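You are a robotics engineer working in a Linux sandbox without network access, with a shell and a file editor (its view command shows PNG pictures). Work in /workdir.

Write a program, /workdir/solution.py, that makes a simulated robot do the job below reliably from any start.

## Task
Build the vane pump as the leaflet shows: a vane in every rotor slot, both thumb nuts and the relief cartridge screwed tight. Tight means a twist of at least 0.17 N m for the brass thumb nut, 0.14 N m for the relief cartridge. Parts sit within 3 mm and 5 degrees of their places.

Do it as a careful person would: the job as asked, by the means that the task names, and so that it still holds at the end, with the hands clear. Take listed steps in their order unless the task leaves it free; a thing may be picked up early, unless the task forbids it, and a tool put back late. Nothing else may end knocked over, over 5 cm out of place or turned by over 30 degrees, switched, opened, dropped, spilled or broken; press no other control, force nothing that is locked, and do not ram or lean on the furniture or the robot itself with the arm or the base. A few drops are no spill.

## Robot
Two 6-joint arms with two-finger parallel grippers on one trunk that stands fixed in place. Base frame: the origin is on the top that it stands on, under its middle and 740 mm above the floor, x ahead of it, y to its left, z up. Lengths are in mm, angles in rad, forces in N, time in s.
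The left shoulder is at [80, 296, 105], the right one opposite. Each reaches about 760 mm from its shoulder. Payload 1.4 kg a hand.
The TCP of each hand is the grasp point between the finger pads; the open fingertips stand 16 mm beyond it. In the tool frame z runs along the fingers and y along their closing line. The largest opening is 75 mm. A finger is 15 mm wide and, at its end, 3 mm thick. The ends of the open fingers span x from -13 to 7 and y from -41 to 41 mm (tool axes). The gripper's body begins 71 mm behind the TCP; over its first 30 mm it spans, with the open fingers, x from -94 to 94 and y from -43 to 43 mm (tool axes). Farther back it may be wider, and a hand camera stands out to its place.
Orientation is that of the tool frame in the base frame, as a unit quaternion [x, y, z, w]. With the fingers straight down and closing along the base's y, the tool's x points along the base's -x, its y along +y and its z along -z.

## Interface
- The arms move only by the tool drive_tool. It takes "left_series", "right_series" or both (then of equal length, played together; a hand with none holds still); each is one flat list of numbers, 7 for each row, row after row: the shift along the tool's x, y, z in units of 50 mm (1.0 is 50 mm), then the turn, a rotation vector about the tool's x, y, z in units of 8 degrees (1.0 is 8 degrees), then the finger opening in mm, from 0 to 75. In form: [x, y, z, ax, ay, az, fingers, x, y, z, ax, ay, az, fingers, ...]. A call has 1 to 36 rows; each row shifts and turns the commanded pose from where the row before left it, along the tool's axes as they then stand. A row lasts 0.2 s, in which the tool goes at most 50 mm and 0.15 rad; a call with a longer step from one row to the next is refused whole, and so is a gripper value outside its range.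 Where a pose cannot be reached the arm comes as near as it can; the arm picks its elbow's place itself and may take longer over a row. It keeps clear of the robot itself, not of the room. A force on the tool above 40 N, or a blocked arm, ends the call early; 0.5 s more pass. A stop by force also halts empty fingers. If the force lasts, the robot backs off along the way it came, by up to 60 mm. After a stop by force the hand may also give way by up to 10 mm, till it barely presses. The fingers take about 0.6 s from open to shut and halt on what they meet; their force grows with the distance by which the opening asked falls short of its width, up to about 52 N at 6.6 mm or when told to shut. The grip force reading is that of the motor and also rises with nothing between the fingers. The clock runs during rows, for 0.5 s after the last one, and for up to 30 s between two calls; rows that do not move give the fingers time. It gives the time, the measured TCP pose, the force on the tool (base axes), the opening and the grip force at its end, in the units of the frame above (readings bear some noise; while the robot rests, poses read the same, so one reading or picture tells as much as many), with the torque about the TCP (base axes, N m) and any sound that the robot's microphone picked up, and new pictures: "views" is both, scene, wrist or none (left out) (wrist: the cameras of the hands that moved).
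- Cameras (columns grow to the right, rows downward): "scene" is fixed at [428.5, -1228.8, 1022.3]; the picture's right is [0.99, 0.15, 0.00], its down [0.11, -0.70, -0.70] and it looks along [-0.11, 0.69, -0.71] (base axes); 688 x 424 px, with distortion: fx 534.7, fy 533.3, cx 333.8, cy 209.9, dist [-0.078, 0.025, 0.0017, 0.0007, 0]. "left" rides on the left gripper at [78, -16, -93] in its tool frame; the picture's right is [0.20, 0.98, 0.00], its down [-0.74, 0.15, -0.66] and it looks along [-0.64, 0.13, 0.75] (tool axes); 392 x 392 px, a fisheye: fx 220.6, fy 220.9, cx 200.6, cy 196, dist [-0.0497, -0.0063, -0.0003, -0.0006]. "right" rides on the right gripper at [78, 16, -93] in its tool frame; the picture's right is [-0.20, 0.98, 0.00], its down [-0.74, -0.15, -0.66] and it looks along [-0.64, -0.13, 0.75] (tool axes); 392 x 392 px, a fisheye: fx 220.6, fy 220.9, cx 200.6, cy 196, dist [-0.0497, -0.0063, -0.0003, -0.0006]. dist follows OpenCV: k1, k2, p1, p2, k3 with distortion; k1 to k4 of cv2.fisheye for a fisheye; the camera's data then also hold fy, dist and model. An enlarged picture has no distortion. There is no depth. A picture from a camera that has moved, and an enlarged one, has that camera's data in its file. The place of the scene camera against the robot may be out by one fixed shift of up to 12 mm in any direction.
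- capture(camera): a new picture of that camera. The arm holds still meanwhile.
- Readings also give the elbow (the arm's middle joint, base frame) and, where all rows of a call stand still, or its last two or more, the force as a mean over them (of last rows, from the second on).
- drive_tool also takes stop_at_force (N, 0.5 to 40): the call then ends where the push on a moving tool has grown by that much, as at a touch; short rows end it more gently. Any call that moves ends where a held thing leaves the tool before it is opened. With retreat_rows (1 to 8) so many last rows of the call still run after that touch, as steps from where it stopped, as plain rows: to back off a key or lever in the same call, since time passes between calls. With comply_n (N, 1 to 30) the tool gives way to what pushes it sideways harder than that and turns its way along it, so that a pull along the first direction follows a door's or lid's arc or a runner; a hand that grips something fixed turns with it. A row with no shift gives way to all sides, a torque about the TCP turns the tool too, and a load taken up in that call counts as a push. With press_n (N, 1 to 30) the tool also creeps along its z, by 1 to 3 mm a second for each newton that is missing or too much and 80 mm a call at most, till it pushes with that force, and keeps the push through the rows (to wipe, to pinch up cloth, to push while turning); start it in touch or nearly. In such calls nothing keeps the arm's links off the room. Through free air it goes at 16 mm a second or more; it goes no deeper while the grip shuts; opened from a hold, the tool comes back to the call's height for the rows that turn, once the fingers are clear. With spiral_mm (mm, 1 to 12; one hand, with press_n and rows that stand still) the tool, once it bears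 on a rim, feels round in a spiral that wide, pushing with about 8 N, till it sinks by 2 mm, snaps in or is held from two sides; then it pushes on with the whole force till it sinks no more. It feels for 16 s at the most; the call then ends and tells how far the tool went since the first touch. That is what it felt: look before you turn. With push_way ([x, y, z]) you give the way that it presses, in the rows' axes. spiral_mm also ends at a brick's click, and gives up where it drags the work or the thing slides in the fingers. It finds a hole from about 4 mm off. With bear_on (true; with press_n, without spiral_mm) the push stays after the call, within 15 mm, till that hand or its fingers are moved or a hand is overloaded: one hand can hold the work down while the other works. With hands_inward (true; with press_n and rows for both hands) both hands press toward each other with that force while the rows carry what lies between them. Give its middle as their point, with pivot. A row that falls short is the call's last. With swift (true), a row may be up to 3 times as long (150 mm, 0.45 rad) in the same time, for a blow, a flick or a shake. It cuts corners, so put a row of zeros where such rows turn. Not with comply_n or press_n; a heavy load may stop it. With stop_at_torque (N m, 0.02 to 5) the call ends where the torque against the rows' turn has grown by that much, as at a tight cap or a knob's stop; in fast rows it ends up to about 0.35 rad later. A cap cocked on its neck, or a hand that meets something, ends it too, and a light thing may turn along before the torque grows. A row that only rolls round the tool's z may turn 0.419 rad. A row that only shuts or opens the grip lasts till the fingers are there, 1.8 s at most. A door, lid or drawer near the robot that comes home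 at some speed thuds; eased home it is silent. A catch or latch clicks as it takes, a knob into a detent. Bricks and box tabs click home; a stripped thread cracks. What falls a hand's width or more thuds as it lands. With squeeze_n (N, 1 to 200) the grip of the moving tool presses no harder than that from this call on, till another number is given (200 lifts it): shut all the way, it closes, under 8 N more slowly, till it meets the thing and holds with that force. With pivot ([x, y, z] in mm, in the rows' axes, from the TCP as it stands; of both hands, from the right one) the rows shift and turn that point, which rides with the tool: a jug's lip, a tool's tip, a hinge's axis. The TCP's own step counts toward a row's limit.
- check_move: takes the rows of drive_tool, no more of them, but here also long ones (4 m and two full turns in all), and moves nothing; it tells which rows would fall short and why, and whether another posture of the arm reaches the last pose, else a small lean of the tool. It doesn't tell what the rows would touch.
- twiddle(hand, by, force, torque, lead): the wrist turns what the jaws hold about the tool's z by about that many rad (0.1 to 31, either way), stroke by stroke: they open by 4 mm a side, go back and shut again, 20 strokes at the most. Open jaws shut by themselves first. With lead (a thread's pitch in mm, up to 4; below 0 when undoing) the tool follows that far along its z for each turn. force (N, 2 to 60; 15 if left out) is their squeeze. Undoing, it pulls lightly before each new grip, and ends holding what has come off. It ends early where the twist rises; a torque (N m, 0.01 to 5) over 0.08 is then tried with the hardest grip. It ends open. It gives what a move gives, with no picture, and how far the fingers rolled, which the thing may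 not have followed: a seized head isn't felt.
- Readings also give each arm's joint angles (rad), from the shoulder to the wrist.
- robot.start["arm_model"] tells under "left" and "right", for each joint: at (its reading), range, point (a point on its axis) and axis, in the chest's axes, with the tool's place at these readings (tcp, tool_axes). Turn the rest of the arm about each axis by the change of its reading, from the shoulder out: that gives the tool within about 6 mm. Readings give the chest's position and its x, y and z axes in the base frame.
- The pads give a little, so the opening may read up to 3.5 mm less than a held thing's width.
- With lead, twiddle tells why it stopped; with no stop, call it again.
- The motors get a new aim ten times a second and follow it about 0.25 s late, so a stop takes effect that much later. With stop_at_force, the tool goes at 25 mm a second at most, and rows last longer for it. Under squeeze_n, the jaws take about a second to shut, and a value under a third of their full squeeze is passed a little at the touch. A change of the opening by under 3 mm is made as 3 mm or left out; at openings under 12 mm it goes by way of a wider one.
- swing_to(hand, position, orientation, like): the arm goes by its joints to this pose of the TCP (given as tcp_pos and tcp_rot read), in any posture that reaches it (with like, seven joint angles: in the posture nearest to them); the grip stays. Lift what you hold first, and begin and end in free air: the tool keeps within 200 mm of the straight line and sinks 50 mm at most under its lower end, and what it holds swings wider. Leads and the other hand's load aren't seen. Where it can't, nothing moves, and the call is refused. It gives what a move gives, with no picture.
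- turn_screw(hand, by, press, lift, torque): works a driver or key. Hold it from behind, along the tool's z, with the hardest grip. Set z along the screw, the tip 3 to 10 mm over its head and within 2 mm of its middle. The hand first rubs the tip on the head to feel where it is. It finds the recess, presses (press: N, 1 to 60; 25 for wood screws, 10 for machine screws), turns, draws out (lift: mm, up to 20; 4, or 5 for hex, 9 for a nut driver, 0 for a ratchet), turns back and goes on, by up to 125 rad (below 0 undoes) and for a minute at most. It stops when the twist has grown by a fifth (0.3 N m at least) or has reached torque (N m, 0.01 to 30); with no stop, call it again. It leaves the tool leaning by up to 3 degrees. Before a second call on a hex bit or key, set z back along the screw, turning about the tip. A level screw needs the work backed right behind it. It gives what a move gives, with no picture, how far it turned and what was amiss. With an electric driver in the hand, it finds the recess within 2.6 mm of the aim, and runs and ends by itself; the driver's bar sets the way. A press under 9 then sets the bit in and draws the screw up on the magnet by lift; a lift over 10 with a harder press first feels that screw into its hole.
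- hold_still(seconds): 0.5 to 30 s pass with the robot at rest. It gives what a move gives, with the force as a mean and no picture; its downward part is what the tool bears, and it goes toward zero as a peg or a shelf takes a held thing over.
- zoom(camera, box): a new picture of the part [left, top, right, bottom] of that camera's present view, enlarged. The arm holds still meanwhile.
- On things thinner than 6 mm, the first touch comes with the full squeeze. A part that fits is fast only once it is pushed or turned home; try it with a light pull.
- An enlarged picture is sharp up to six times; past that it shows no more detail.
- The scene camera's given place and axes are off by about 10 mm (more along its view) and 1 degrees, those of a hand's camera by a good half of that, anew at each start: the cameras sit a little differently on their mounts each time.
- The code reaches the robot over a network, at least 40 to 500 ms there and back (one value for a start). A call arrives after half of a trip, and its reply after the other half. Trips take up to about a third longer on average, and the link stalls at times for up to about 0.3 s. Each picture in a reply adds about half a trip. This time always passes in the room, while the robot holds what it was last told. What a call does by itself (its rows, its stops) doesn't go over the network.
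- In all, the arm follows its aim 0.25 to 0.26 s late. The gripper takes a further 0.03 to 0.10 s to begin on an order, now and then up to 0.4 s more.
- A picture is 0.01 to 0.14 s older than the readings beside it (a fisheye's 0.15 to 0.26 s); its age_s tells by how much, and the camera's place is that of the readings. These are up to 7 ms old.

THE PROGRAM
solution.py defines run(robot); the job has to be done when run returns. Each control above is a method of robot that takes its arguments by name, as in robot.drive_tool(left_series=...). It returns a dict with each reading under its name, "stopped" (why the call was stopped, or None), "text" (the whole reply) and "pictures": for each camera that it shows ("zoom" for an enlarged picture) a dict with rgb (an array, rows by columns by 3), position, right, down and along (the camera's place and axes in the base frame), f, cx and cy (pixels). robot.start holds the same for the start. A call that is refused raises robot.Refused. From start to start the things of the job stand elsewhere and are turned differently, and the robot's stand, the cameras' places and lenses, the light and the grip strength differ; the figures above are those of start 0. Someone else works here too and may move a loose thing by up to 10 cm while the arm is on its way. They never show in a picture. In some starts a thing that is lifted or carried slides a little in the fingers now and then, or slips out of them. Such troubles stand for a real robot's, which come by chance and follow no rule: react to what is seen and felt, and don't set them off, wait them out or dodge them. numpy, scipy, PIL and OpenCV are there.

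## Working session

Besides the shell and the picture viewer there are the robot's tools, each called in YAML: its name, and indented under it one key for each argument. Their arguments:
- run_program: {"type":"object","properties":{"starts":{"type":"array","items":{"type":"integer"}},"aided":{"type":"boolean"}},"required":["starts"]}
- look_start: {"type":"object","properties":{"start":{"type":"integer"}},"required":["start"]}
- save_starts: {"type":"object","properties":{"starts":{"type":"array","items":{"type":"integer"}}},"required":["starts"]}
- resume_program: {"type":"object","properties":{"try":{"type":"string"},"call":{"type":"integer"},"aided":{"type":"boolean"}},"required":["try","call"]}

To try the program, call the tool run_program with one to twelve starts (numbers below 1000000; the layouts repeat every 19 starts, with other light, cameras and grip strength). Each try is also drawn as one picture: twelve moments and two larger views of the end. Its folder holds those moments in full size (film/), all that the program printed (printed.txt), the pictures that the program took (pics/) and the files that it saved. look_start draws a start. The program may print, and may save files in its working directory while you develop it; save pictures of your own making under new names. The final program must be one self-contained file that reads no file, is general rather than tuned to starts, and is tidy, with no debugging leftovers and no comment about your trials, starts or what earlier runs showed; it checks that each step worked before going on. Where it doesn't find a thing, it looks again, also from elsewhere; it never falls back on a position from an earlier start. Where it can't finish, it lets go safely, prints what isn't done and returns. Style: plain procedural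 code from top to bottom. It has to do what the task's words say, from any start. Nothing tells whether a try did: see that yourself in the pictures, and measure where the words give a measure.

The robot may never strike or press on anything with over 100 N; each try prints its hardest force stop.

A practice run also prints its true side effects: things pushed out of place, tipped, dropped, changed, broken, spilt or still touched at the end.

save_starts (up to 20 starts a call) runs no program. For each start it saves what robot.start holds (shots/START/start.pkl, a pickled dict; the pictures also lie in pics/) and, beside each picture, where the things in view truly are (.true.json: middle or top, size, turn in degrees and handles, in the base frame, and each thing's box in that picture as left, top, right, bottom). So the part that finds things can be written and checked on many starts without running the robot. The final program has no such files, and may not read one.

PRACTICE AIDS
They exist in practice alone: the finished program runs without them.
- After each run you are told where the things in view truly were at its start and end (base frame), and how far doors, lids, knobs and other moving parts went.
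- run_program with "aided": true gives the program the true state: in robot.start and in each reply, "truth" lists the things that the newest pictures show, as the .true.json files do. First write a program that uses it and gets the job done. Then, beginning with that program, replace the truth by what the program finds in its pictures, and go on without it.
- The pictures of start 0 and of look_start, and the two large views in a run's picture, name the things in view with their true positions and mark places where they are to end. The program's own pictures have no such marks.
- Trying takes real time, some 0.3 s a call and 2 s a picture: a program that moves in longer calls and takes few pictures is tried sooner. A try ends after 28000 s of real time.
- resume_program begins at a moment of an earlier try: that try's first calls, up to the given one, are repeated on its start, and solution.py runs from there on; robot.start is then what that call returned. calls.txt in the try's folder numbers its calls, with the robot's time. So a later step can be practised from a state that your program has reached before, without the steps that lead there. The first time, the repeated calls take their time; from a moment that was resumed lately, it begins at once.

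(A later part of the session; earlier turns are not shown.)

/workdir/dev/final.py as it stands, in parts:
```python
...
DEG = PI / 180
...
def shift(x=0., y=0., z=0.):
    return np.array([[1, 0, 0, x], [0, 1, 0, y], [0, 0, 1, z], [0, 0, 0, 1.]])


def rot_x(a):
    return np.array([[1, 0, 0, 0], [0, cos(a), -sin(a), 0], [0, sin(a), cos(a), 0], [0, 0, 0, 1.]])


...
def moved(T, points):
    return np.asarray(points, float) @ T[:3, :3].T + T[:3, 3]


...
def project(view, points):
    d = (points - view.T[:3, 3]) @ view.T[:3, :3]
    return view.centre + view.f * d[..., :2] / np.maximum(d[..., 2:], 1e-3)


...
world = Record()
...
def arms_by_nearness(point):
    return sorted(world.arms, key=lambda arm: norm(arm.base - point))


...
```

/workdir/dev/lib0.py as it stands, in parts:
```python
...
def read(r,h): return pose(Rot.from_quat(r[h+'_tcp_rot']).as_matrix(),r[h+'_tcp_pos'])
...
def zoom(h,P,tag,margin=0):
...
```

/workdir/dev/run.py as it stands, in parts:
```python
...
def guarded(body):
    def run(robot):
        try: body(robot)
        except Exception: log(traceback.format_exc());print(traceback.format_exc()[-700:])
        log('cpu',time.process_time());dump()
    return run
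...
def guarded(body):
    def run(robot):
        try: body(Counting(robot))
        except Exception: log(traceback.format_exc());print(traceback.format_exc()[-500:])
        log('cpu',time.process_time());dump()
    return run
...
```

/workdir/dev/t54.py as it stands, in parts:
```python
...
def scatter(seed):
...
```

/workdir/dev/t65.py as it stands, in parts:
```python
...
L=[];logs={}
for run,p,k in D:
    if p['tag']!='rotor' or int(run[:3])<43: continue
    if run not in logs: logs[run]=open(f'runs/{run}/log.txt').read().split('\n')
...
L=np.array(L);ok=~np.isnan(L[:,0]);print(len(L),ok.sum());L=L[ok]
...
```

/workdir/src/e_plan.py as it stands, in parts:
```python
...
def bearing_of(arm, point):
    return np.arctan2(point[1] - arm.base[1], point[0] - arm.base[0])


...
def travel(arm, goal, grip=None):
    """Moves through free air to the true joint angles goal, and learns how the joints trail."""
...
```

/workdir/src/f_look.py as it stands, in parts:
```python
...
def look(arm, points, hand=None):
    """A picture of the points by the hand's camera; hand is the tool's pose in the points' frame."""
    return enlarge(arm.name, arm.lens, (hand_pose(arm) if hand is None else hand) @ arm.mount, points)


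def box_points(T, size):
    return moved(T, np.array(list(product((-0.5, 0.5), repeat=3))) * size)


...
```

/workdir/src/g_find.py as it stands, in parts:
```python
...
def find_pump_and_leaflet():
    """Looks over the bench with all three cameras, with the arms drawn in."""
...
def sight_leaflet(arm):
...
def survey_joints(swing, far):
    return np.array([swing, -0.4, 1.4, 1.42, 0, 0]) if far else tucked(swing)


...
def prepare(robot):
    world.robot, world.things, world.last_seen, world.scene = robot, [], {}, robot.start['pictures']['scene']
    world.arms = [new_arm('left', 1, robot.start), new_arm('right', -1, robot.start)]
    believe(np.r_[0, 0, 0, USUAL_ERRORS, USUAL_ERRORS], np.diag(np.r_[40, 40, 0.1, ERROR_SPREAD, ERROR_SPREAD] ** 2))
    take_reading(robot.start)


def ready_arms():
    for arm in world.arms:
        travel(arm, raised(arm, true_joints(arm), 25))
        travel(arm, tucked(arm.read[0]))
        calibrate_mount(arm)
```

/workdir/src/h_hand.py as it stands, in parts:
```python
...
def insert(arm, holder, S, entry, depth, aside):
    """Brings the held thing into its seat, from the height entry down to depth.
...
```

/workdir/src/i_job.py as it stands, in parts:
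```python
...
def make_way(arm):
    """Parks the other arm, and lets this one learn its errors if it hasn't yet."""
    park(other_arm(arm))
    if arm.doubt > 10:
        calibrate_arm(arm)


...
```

View /workdir/v/a.png

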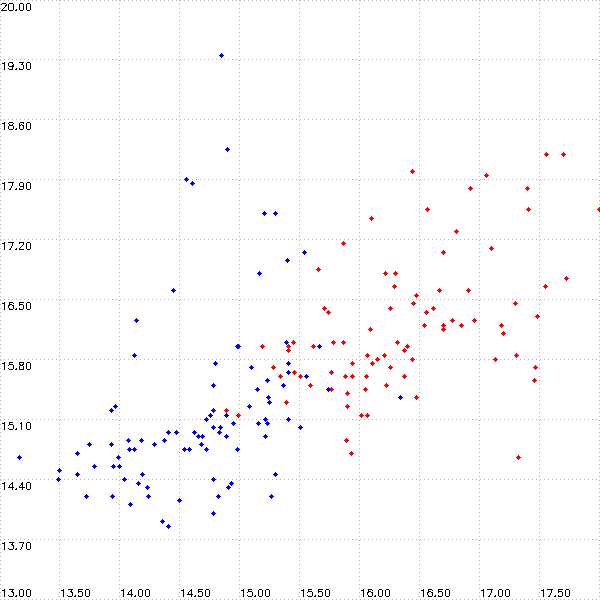

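```bash
cd /workdir; ls runs | head -30; for r in $(ls runs | head -6); do echo $r $(ls runs/$r/pics | grep -c png) $(ls runs/$r | tr '\n' ' '); done; ls dev | head -100
```

```text
002_start1
003_start1
004_start1
005_start12
005_start17
005_start5
005_start8
006_start1
006_start10
006_start18
006_start2
006_start4
006_start9
007_start1
007_start10
007_start4
008_start3
008_start9
009_start1
009_start10
010_start1
010_start16
010_start7
011_start1
012_start1
012_start10
013_start10
013_start17
013_start7
014_start1
002_start1 16 calls.txt film film.png pics printed.txt solution.py
003_start1 15 calls.txt film film.png pics printed.txt solution.py
004_start1 13 calls.txt film film.png pics printed.txt solution.py
005_start12 6 calls.txt film film.png pics printed.txt solution.py
005_start17 6 calls.txt film film.png pics printed.txt solution.py
005_start5 6 calls.txt film film.png pics printed.txt solution.py
__pycache__
allrec.pkl
build.py
build_log.py
cart.pkl
dv.py
e40.py
e41.py
e42.py
e43.py
e44.py
e45.py
e46.py
e47.py
ed.py
final.py
fing.pkl
fing2.pkl
fits.pkl
heldv.pkl
kin.pkl
leaf.pkl
lib0.py
multi.sh
nut.pkl
off.py
ortho.py
pairs.pkl
pl.pkl
probe1.py
probe_fallen.py
probe_feas.py
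pumpobs.pkl
pumpobs2.pkl
pumpobs3.pkl
pumpobs4.pkl
q3.npy
rec.py
run.py
seated.pkl
show.py
src_038
src_042
src_045
t1.py
t10.py
t11.py
t12.py
t13.py
t14.py
t15.py
t16.py
t17.py
t18.py
t19.py
t2.py
t20.py
t21.py
t22.py
t23.py
t24.py
t25.py
t26.py
t27.py
t28.py
t29.py
t3.py
t30.py
t31.py
t32.py
t33.py
t34.py
t35.py
t36.py
t4.py
t40.py
t41.py
t42.py
t43.py
t44.py
t45.py
t5.py
t50.py
t51.py
t52.py
t53.py
t54.py
t55.py
t56.py
t57.py
t58.py
t59.py
t6.py
t60.py
t61.py
t62.py
t63.py
t64.py
t65.py
t66.py
```

```bash
cd /workdir; python - <<'E'
import glob,sys
sys.path.insert(0,'.')
from PIL import Image,ImageDraw
import numpy as np
fs=[f for r in('002_start1','003_start1','004_start1') for f in sorted(glob.glob(f'runs/{r}/pics/*zoom.png'))]
W=10;S=180
im=Image.new('RGB',(W*S,S*((len(fs)+W-1)//W)))
for i,f in enumerate(fs):
    p=Image.open(f).convert('RGB');p.thumbnail((S,S));ImageDraw.Draw(p).text((2,2),f[5:8]+' '+f.split('/')[-1][:3],fill=(255,255,0));im.paste(p,(i%W*S,i//W*S))
im.save('v/a.png');print(len(fs))
E
```

```text
31
```

View /workdir/v/a.png

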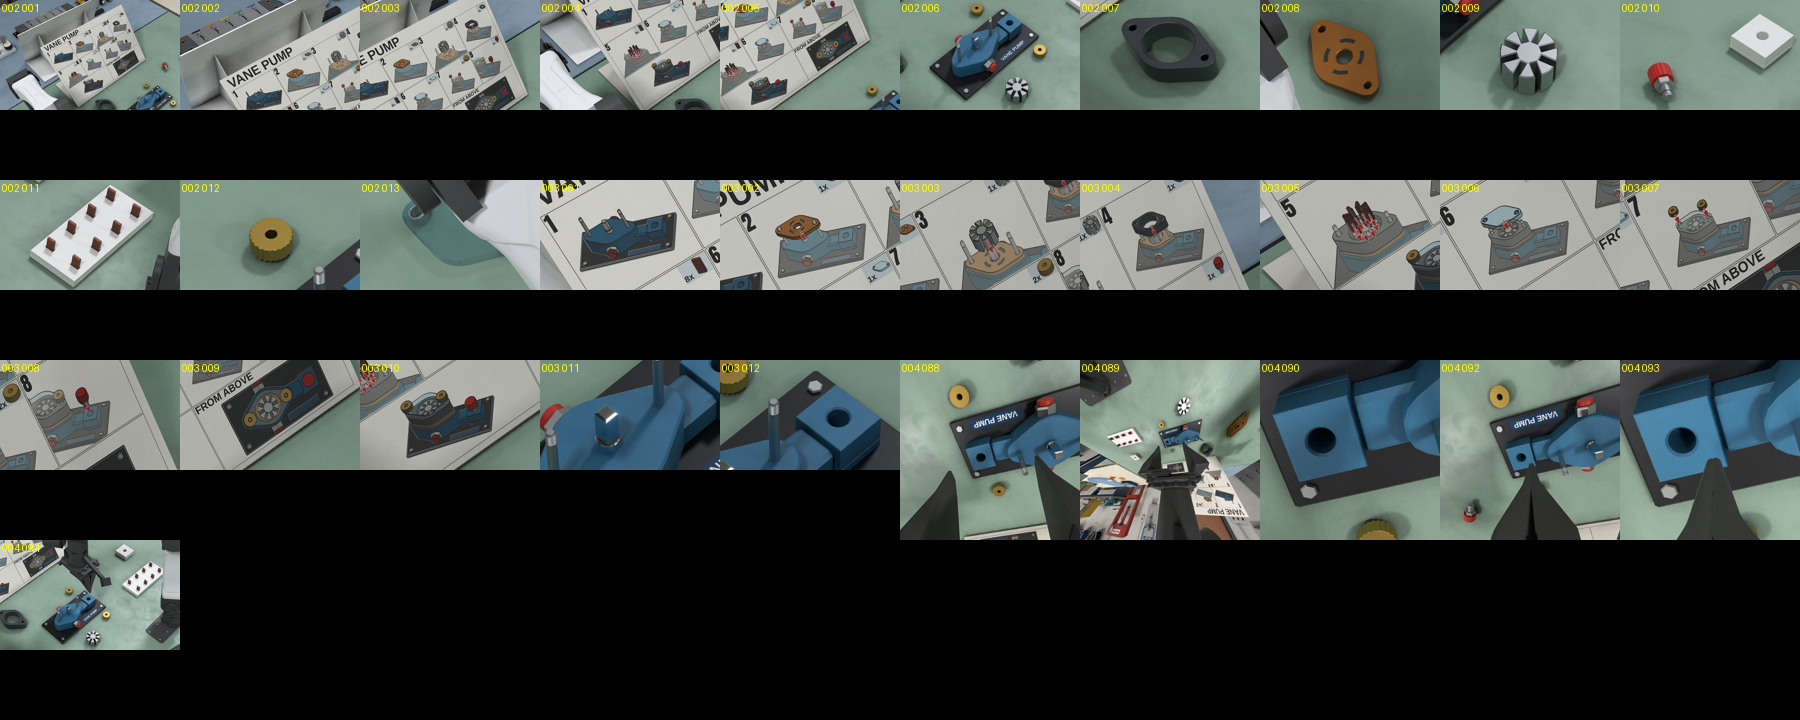

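```bash
cd /workdir; cat dev/probe_fallen.py | head -30; cat dev/build_log.py; cp solution.py dev/solution_045.py
cat > solution.py <<'E'
exec(open('/workdir/dev/run.py').read())
from PIL import Image
def body(robot):
    prepare(robot);ready_arms();find_pump_and_leaflet()
    world.main, world.helper = arms_by_nearness(world.pump.T[:3, 3])
    arm=world.main;make_way(arm);sight_leaflet(arm)
    P=world.leaflet.T@rot_x(60.8*DEG)@shift(100.5,46)
    for k in range(2):
        for j,(dx,s) in enumerate(((0,150),(-12,70))):
            v=look(arm,box_points(P@shift(dx),(s,s/2,1)))
            Image.fromarray(rect2(v,P)).save('top%d%d.png'%(k,j))
        travel(arm,survey_joints(bearing_of(arm,P[:3,3]),False))
def rect2(view,P):
    x,y=np.meshgrid(np.arange(-75,75,0.125),np.arange(40,-40,-0.125))
    uv=project(view,moved(P,np.dstack([x,y,0*x]).reshape(-1,3))).reshape(*x.shape,2).astype(np.float32)
    return cv2.remap(view.rgb,uv[...,0],uv[...,1],cv2.INTER_CUBIC)
run=guarded(body)
E
```

```text
exec(open('/workdir/dev/run.py').read())
LIMIT.update(troubles=4,clock=1000)
NUT2=Record(**{**vars(NUT),'tilts':TILTS,'turns':(0,PI),'drop':0.})
LC2=Record(**{**vars(LYING_CARTRIDGE),'drop':0.})
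def tell(tag,name): log('TRUTH',tag,truth_of(name))
def topple(kind,n):
    t=nearest_loose(kind)
    t.kind=NUT2 if kind is NUT else LC2
    world.last_seen[kind.name]=t.T[:3,3]
    for k in range(n):
        turn_over(t,75*DEG);see_how_it_lies(t);log('LIES',FALLEN.index(t.kind) if t.kind in FALLEN else 'usual',t.T[:3,3]);tell('top',kind.name.split()[-1])
    park(world.main);lose(t)
    for o in loose(kind): world.things.remove(o)
def recover(kind):
    t=nearest_loose(kind);log('RECOVERED',t.kind.name,t.kind.upright is not None,t.T[:3,3]);tell('rec',kind.name.split()[-1])
def body(robot):
    prepare(robot)
    for name,*st in STEPS[:2]: attempt(*st)
    for kind,n in ([(NUT,2)] if START%2 else [(NUT,1),(CARTRIDGE,1)]):
        attempt(topple,kind,n);attempt(recover,kind)
    attempt(withdraw)
run=guarded(body)
"""One self-contained file that also logs."""
import glob
src=''.join(open(f).read() for f in sorted(glob.glob('/workdir/src/*.py')))
dev=open('/workdir/dev/run.py').read()
dev=''.join(l for l in dev.splitlines(True) if not l.startswith('for _f in'))
a=dev.index('def start_things');b=dev.index('def guarded');dev=dev[:a]+dev[b:]
a=dev.index('def restore');b=dev.index('def guarded',a);dev=dev[:a]+dev[b:]
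open('/workdir/solution.py','w').write(src+'\n'+dev+'\nLIMIT.update(troubles=12,clock=3600)\nrun=guarded(_run)\n')
```

run_program:
  starts: [1]

```text
start 1: the program ran to its end; ended at 91 s after 41 calls; force stops 0; side effects: none; picture: runs/046_start1/film.png
truly, at the start (base frame, mm): bronze port plate middle [317.0, 173.0, 4.0], turned -5.0 degrees; cam ring middle [424.0, 68.0, 12.0], turned -161.0 degrees; slotted rotor middle [189.0, -61.0, 12.0], turned 152.0 degrees; pump vane middle [211.0, -313.0, 16.0], turned -1.0 degrees; pump vane middle [211.0, -353.0, 16.0], turned -1.0 degrees; pump vane middle [210.0, -393.0, 16.0], turned -1.0 degrees; pump vane middle [210.0, -433.0, 16.0], turned -1.0 degrees; pump vane middle [251.0, -313.0, 16.0], turned -1.0 degrees; pump vane middle [251.0, -353.0, 16.0], turned -1.0 degrees; pump vane middle [250.0, -393.0, 16.0], turned -1.0 degrees; pump vane middle [250.0, -433.0, 16.0], turned -1.0 degrees; clear pump cover middle [345.0, 316.0, 6.0], turned -149.0 degrees; brass thumb nut middle [219.0, -157.0, 7.0], turned 33.0 degrees; brass thumb nut middle [380.0, -145.0, 7.0], turned 39.0 degrees; relief cartridge middle [397.0, -297.0, 13.0], turned 148.0 degrees; vane holder middle [230.0, -373.0, 6.0], turned -91.0 degrees
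truly, at the end (base frame, mm): bronze port plate middle [317.0, 173.0, 4.0], turned -5.0 degrees; cam ring middle [424.0, 68.0, 12.0], turned -161.0 degrees; slotted rotor middle [189.0, -61.0, 12.0], turned 152.0 degrees; pump vane middle [211.0, -313.0, 16.0], turned -1.0 degrees; pump vane middle [211.0, -353.0, 16.0], turned -1.0 degrees; pump vane middle [210.0, -393.0, 16.0], turned -1.0 degrees; pump vane middle [210.0, -433.0, 16.0], turned -1.0 degrees; pump vane middle [251.0, -313.0, 16.0], turned -1.0 degrees; pump vane middle [251.0, -353.0, 16.0], turned -1.0 degrees; pump vane middle [250.0, -393.0, 16.0], turned -1.0 degrees; pump vane middle [250.0, -433.0, 16.0], turned -1.0 degrees; clear pump cover middle [345.0, 316.0, 6.0], turned -149.0 degrees; brass thumb nut middle [219.0, -157.0, 7.0], turned 33.0 degrees; brass thumb nut middle [380.0, -145.0, 7.0], turned 39.0 degrees; relief cartridge middle [397.0, -297.0, 13.0], turned 148.0 degrees; vane holder middle [230.0, -373.0, 6.0], turned -91.0 degrees
```

```bash
cd /workdir; python - <<'E'
from PIL import Image
import numpy as np
A=[np.array(Image.open(f'runs/046_start1/top{k}.png')) for k in ('00','01','10','11')]
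Image.fromarray(np.vstack([np.hstack(A[:2]),np.hstack(A[2:])])).resize((1800,960)).save('v/a.png')
E
```

```text
(no output)
```

View /workdir/v/a.png

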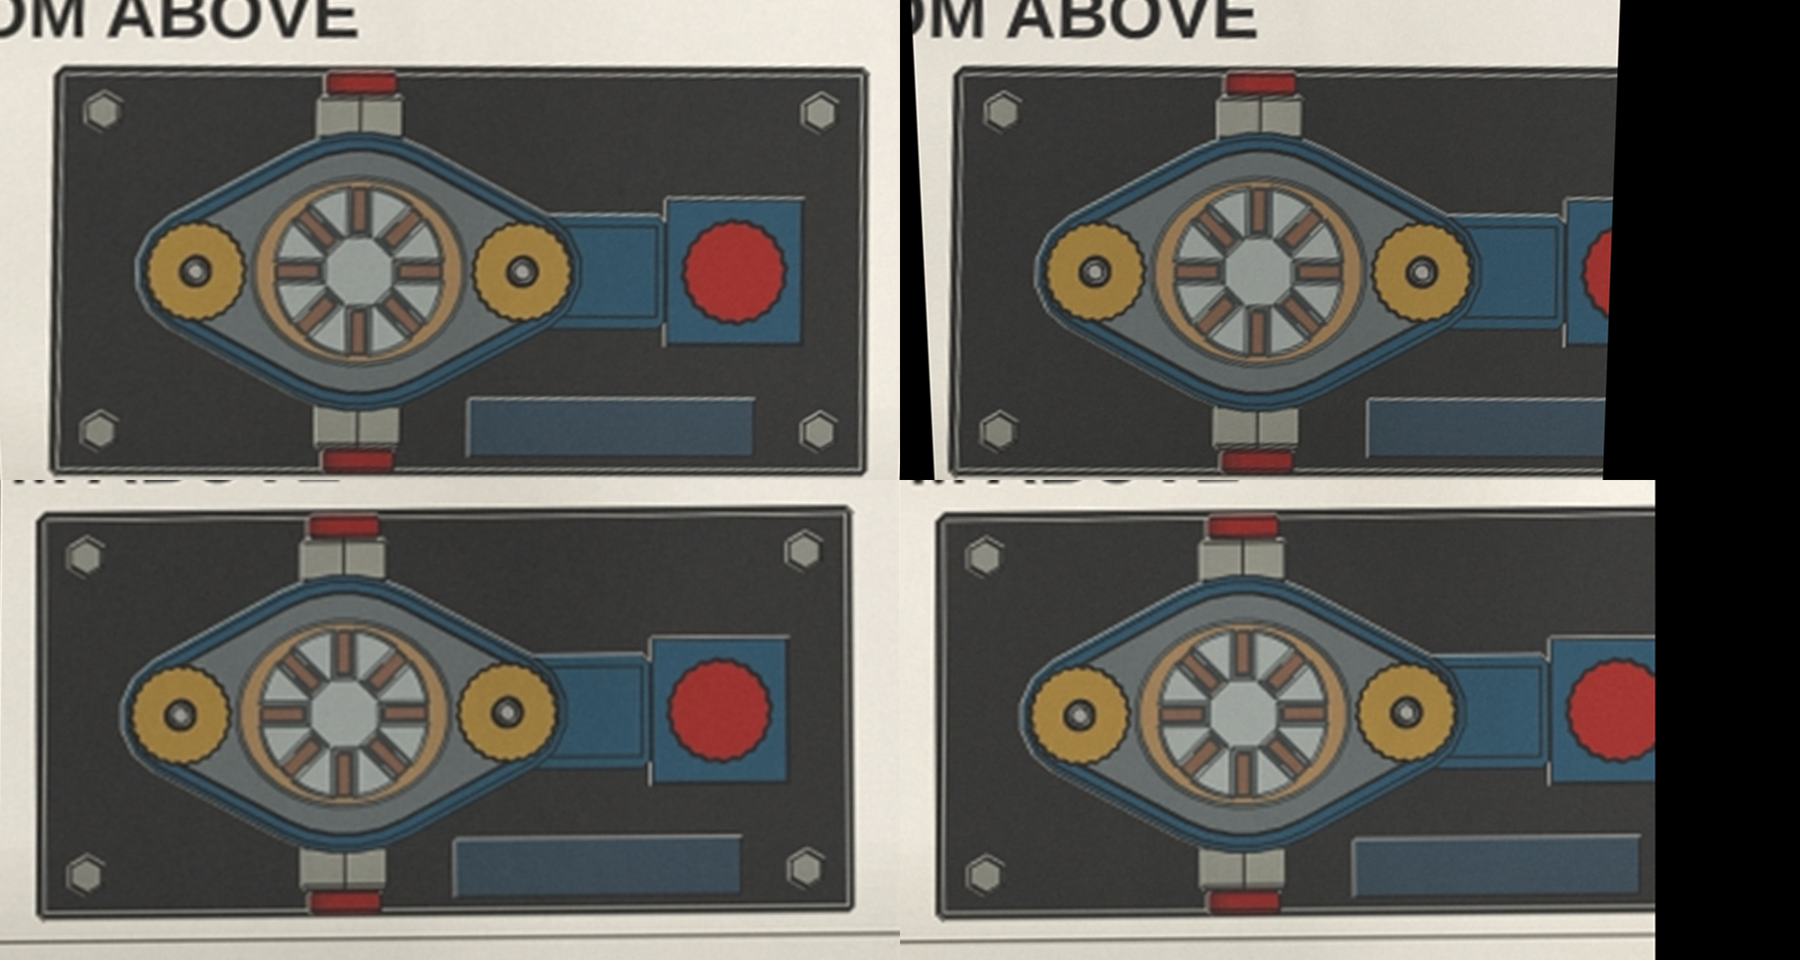

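```bash
cd /workdir; python - <<'E'
from PIL import Image
import numpy as np,cv2
for k in ('10','11','00'):
    a=np.array(Image.open(f'runs/046_start1/top{k}.png')).astype(int);r,g,b=np.moveaxis(a,2,0)
    n,l,st,c=cv2.connectedComponentsWithStats(((r>b+60)&(g>b+45)&(r-g<50)).astype(np.uint8))
    nuts=[(st[i,0]+st[i,2]/2,st[i,1]+st[i,3]/2) for i in range(1,n) if 100<st[i,2]<150 and 100<st[i,3]<150 and st[i,4]>6000]
    n,l,st,c=cv2.connectedComponentsWithStats(((r-2*g+b>8)&(r>g+18)&(g>70)).astype(np.uint8))
    nuts=np.array(nuts);mid=nuts.mean(0);s=np.linalg.norm(nuts[0]-nuts[1])/80
    v=np.array([c[i] for i in range(1,n) if 300<st[i,4]<1500 and np.linalg.norm(c[i]-mid)<22*s])
    print(k,s,len(v),(np.linalg.norm(v-v.mean(0),axis=1)/s).round(2))
E
sed -i 's/int(run\[:3\])<43/int(run[:3])<33/' dev/t65.py; cat >> dev/t65.py <<'E'
hop=L[:,0]-np.maximum(L[:,1],14.5)
for c in(-1,1):
  for t0,t1 in((0,6),(6,30)):
    for h0,h1 in((0,13),(13,14.5),(14.5,20)):
        m=(L[:,6]==c)&(L[:,7]>=t0)&(L[:,7]<t1)&(L[:,4]>=h0)&(L[:,4]<h1)
        if m.any(): print('cam',c,'tilt',t0,'h',h0,m.sum(),'r',np.percentile(L[m,0],[0,50,90,100]),'hop',np.percentile(hop[m],[0,50,90,100]))
Image.fromarray(np.hstack([scatter([(L[L[:,6]>0,j],hop[L[:,6]>0],(255,0,0)),(L[L[:,6]<0,j],hop[L[:,6]<0],(0,0,255))],xr,(-3,5),600) for j,xr in((4,(10,17)),(8,(-5,5)),(1,(13,18)))])).save('v/a.png')
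E
python dev/t65.py
```

```text
10 5.444040606479713 7 [16.82 15.22 13.43 16.59 12.96 15.16 13.49]
11 5.444040606479713 8 [14.96 15.08 14.58 14.82 15.11 14.98 15.04 14.54]
00 5.4437535878288985 8 [15.19 14.87 15.04 15.12 14.82 15.02 15.6  14.99]
371 371
[13.85 14.2  14.45 14.9  15.55 16.22 17.   17.93 19.35]
[ 1.    0.63  0.57 -0.19  0.02  0.01  0.51 -0.   -0.58  0.02]
0 -1 47 [14.2  14.53 14.9  15.71 19.35] 14.938723404255322 0.4667981340610512
0 1 47 [14.7  15.21 15.85 16.76 17.7 ] 15.882978723404253 0.42456443208789274
23 -1 89 [13.9  14.35 15.05 16.24 18.05] 14.725056179775283 0.627851917693733
23 1 96 [14.5  15.25 16.15 17.52 18.2 ] 16.328125 0.7137566586087538
68 -1 49 [13.85 14.2  14.9  16.17 17.5 ] 14.478571428571428 0.5681118027361897
68 1 43 [14.65 15.46 16.2  16.75 17.55] 16.71651162790698 0.5587647660852284
[[19.35 14.85 15.43 15.26 15.17  0.32 -1.   10.91  0.   45.  ]
 [18.25 14.9  15.07 15.8  15.29  1.21 -1.   10.48  0.57 45.  ]
 [18.2  17.56 16.65 15.07 12.45 44.75  1.    2.81 -2.29 43.  ]
 [18.2  17.7  16.66 15.55 12.25 44.99  1.    2.95 -2.86 43.  ]
 [18.05 13.59 14.48 15.5  12.06 45.31 -1.    1.75  2.29 33.  ]
 [18.   15.39 15.17 15.86 12.62 44.93 -1.    1.99  1.72 33.  ]
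 [18.   16.44 16.32 15.38 12.29 45.24  1.    3.47 -1.15 43.  ]
 [17.95 17.06 16.2  15.01 11.53 44.58  1.    2.52 -2.29 45.  ]
 [17.9  14.56 14.56 15.83 15.89 45.09 -1.    1.12  1.15 45.  ]
 [17.85 14.61 14.61 15.44 16.15 44.58 -1.    1.38  1.15 45.  ]
 [17.8  17.4  16.5  15.24 12.15 45.39  1.    3.44 -2.29 45.  ]
 [17.8  16.93 16.42 15.28 13.66 44.44  1.    2.12 -2.29 43.  ]
 [17.7  16.04 16.04 15.67 15.7   0.08  1.    1.92 -0.57 33.  ]
 [17.65 18.27 17.17 15.39 12.43 44.97  1.    4.32 -3.44 38.  ]]
cam -1 tilt 0 h 0 60 r [13.9  14.85 15.82 18.05] hop [-1.07  0.19  0.82  3.55]
cam -1 tilt 0 h 13 47 r [14.05 15.   15.91 17.55] hop [-0.85 -0.03  1.07  2.1 ]
cam -1 tilt 0 h 14.5 30 r [14.05 14.9  15.96 17.9 ] hop [-0.82  0.05  1.37  3.34]
cam -1 tilt 6 h 0 18 r [14.4  15.18 15.97 17.5 ] hop [-0.29  0.24  0.81  2.2 ]
cam -1 tilt 6 h 13 9 r [13.85 15.1  16.22 16.3 ] hop [-0.91 -0.23  0.61  1.08]
cam -1 tilt 6 h 14.5 21 r [14.35 15.1  17.5  19.35] hop [-1.07  0.3   2.61  4.5 ]
cam 1 tilt 0 h 0 68 r [14.65 16.2  17.48 18.2 ] hop [-2.68 -0.27  0.6   1.56]
cam 1 tilt 0 h 13 53 r [15.1  16.   17.04 17.8 ] hop [-1.24 -0.09  0.39  1.19]
cam 1 tilt 0 h 14.5 30 r [14.5  16.17 17.23 17.7 ] hop [-1.02  0.22  0.89  1.66]
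cam 1 tilt 6 h 0 23 r [14.7  15.9  16.65 17.25] hop [-1.91 -0.46  0.47  0.97]
cam 1 tilt 6 h 13 4 r [14.85 15.55 17.   17.45] hop [-1.14  0.04  0.57  0.67]
cam 1 tilt 6 h 14.5 8 r [15.15 15.75 15.92 15.95] hop [-0.98 -0.4   0.01  0.31]
```

View /workdir/v/a.png

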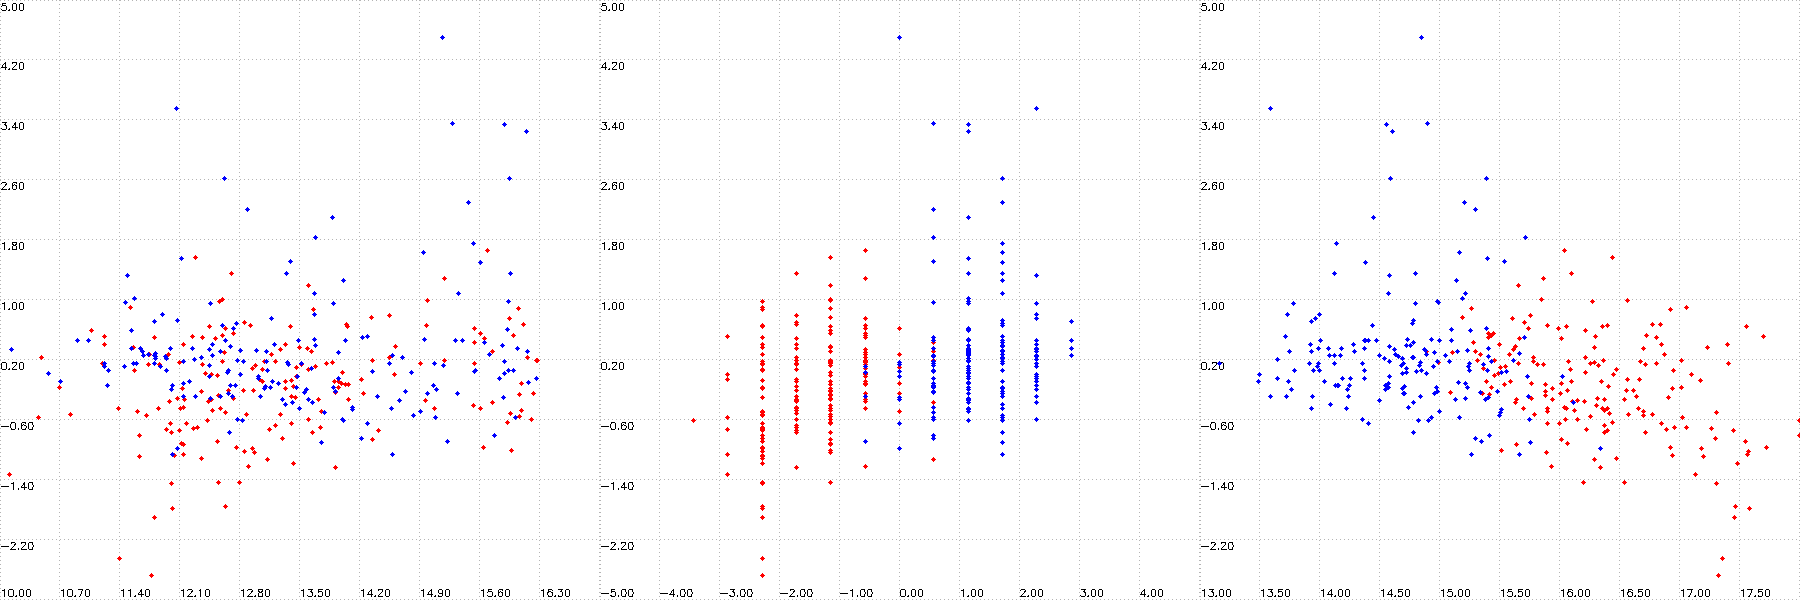

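```bash
cd /workdir; cat src/e_plan.py | sed -n 130,302p; sed -n 1,20p src/b_shapes.py
```

```text
def leaning(arm, T, otherwise):
    """The joint angles that put the tool at T, leaning it outward where they must."""
    postures = (joints_for(arm, leant(arm, T, lean)) for lean in np.arange(0, 0.9, 0.05))
    return next((q for q in postures if slack(arm, q) > 0), otherwise)


def raised(arm, q, height):
    return leaning(arm, shift(0, 0, height) @ tool_pose(arm, q), q)


def backed(arm, T, rise=0.):
    """The joint angles for the tool to hover over T."""
    return leaning(arm, shift(0, 0, rise) @ T @ shift(0, 0, -HOVER), joints_for(arm, T))


def permitted(arm, T, opening):
    """Whether the robot, which keeps clear of itself, lets the tool come down to T and move about there."""
    q = joints_for(arm, T)
    low, high = (p - joint_errors(arm, p) for p in (q, raised(arm, q, 60)))
    stops = [arm.aim, np.r_[0, high[1:]], high]
    poses = [tool_pose(arm, p) for a, b in zip(stops, stops[1:]) for p in np.linspace(a, b, 10, endpoint=False)]
    tests = [tool_pose(arm, p + [swing, 0, 0, 0, 0, 0])
             for p in (high, (high + low) / 2, low) for swing in (0.035, -0.035)]
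    tests += [shift(x, y) @ tool_pose(arm, low) for x, y in circle(10, 6)]
    rows = [row_between(A, B, opening) for A, B in zip(poses + tests, poses[1:] + tests)]
    text = world.robot.check_move(**{arm.name + '_series': sum(rows, [])})['text']
    short = text.split('(')[0].replace(',', ' ').split()
    return not any(str(len(rows) - k) in short for k in range(len(tests)))


def tucked(swing, roll=0.):
    return np.array([swing, -0.42, 1.82, 1.42, 0, roll])


def route(arm, goal, start=None):
    """Joint angles by way of which the arm gets to the goal, or None."""
    start = true_joints(arm) if start is None else start
    room = room_for(arm)
    ends = [(q, gaps(arm, q, room)) for q in (start, goal)]
    stops = [[q, *(raised(arm, q, h) for h in (25, 55, 100)), tucked(q[0], q[5]), tucked(q[0])] for q in (start, goal)]
    lift = max(tool_pose(arm, q)[2, 3] for q in (start, goal))
    for q, own in zip((start, goal), stops):
        own += [raised(arm, q, lift + h - tool_pose(arm, q)[2, 3]) for h in (0, 25)]
    chance = np.random.default_rng(0)
    known = {}

    def free(a, b):
        key = a.tobytes() + b.tobytes()
        if key not in known:
            known[key] = way_is_free(arm, a, b, room, ends)
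        return known[key]

    for _ in range(4):
        ways = [[start, a, b, goal] for a, b in product(*stops)]
        for way in sorted(ways, key=lambda way: sum(map(distance, way, way[1:]))):
            if free(*way[:2]) and free(*way[2:]) and free(*way[1:3]):
                return [b for a, b in zip(way, way[1:]) if distance(a, b) > 0.5]
        for own in stops:
            guesses = [own[chance.integers(len(own))] + chance.normal(0, [0.3, 0.3, 0.3, 0.3, 0.15, 0.6])
                       for _ in range(10)]
            own += [q for q in guesses if slack(arm, q) > 0]
    return None


# ---------------------------------------------------------------- moving
# The joints trail their command by their friction, so the command is put ahead by that much.

def load_droop(arm, q):
    """How far the weight of the held thing pulls the joints from their command."""
    if arm.held is None:
        return 0
    frames = link_poses(arm, q)
    return joint_torques(frames, frames[6][:3, 3], -arm.held.kind.weight * UP, 5) / STIFFNESS


def follow(arm, path, grip=None, **options):
    """Moves through a list of true joint angles, a row for each."""
    aims, last = [], true_joints(arm)
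    for q in path:
        arm.heading = np.where(abs(q - last) > 3e-4, np.sign(q - last), arm.heading)
        lead = arm.bias + arm.heading * (arm.friction + BACKLASH)
        aims.append(q - joint_errors(arm, q) - load_droop(arm, q) + lead)
        last = q
    return send(arm, aims, grip, **options)


def sweep(arm, way, grip):
    """Moves through the joint angles of a way, easing in and out of each leg. Tells whether all went as commanded."""
    path, anchored = [true_joints(arm)], arm.anchored
    for q in way:
        leg = q - path[-1]
        n = int(max(distance(path[-1], q) / 42, abs(leg).max() / 0.12)) + 2
        path += [path[-1] + leg * sin(PI / 2 * (k + 1) / (n + 1)) ** 2 / sin(PI / 2 * n / (n + 1)) ** 2
                 for k in range(n)]
    if fell_short(follow(arm, path[1:] + path[-1:], grip)):
        return False
    if anchored and abs(arm.read - arm.aim - load_droop(arm, path[-1])).max() < 0.06:
        return True
    anchor(arm)
    return False


def travel(arm, goal, grip=None):
    """Moves through free air to the true joint angles goal, and learns how the joints trail."""
    for _ in range(3):
        start = true_joints(arm)
        way = None if np.isnan(goal[0]) else route(arm, goal)
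        if way is None:
            raise Trouble('the %s arm finds no free way' % arm.name)
        if sweep(arm, way, grip):
            last_leg = goal - [start, start, *way][-2]
            short = (goal - true_joints(arm)).clip(-0.012, 0.012) * (abs(last_leg) > 0.04)
            arm.bias = arm.bias + 0.12 * short
            arm.friction = (arm.friction + 0.06 * short * arm.heading).clip(0.6 * FRICTION, 1.5 * FRICTION)
            return
    arm.failures.append(goal)
    raise Trouble('the %s arm fell short' % arm.name)


def line(arm, T, step=10., grip=None, start=None, **options):
    """Moves the tool straight to T, by so many mm a row."""
    start = hand_pose(arm) if start is None else start
    d = twist(inv(start) @ T)
    n = int(max(norm(d[:3]), 80 * norm(d[3:])) / step) + 1
    path = [joints_for(arm, blend(start, T, k / n)) for k in range(1, n + 1)]
    if np.isnan(path).any():
        raise Trouble('a place is beyond the reach of the %s arm' % arm.name)
    return follow(arm, path + path[-1:], grip, **options)


def nudge(arm, step, boost=0., rows=2):
    """Moves some joints by small true angles and leaves the others slack."""
    heading = np.sign(step)
    arm.heading = np.where(heading, heading, arm.heading)
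    lead = heading * (arm.friction * (1 + boost) + BACKLASH) - arm.play * abs(heading)
    rest = arm.read + arm.bias - load_droop(arm, arm.read)
    return send(arm, [rest + lead + step * min(k + 1, rows - 1) / (rows - 1) for k in range(rows)])


JOINT_SETS = [np.flatnonzero(used) for used in product((0, 1), repeat=6) if 0 < sum(used) < 6]


def settle(arm, goal, point, tolerance, tries=10):
    """Nudges the joints till a point of the tool is where it would be at the true angles goal.

    tolerance is how far it may be off sideways and in height (mm), in tilt and in turn (rad).
    Returns the miss that is left, in tolerances.
    """
    frames = link_poses(arm, goal)
    axes = np.array([F[:3, k] for F, k in zip(frames, AXES)])
    levers = moved(frames[6], point) - [F[:3, 3] for F in frames[:6]]
    J = np.r_[np.cross(axes, levers).T, axes.T] / np.repeat(tolerance, (2, 1, 2, 1))[:, None]
    boost = np.zeros(6)
    for k in range(tries):
        before = true_joints(arm)
        miss = J @ (goal - before)
        if norm(miss) < 1 + (k / tries) ** 2:
            break
        if norm(miss) > 25:
            raise Trouble('the %s hand is far from where it was sent' % arm.name)
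        plans = [(joints, np.linalg.lstsq(J[:, joints], miss, rcond=None)[0]) for joints in JOINT_SETS]
        joints, angles = min(plans, key=lambda p: norm(J[:, p[0]] @ p[1] - miss) ** 2 + norm(J[:, p[0]] * 0.0012) ** 2
                             + (p[1] @ p[1]) * 300)
        step = np.zeros(6)
        step[joints] = angles
        nudge(arm, step, boost * (np.sign(step) == arm.heading))
        boost = np.where((true_joints(arm) - before) * step < 0.3 * step ** 2, boost + 0.2, 0)
    return norm(J @ (goal - true_joints(arm)))


def set_grip(arm, opening, **options):
    return send(arm, [arm.aim], opening, **options)


# ---------------------------------------------------------------- the things of the job
# The pump's frame lies on the table under the shaft, with x toward the relief port. A loose part's
# frame is in the middle of its underside as it is fitted, with x along its long side.

STUD_X, PORT_X = 40., 92.1
BODY_TOP, PORT_FOOT, PORT_TOP, SHAFT_TOP, STUD_TOP = 44., 18.8, 33.5, 74.2, 95.6
PLATE_TOP = BODY_TOP + 8
RING_TOP = PLATE_TOP + 24
COVER_TOP = RING_TOP + 12
POCKETS = list(product((-60, -20, 20, 60), (-20, 20)))
IN_SLOT = [rot_z(k * PI / 4) @ shift(15.5) for k in range(8)]
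IN_POCKET = [shift(x, y, 4) @ rot_z(PI / 2) for x, y in POCKETS]


def lozenge(grow):
    """The outline that body, plate, ring and cover share, grown by so much."""
    a = np.array([13.5, 41, 66]) * DEG
    r = np.array([10.6, 10.7, 10.9]) + grow
```

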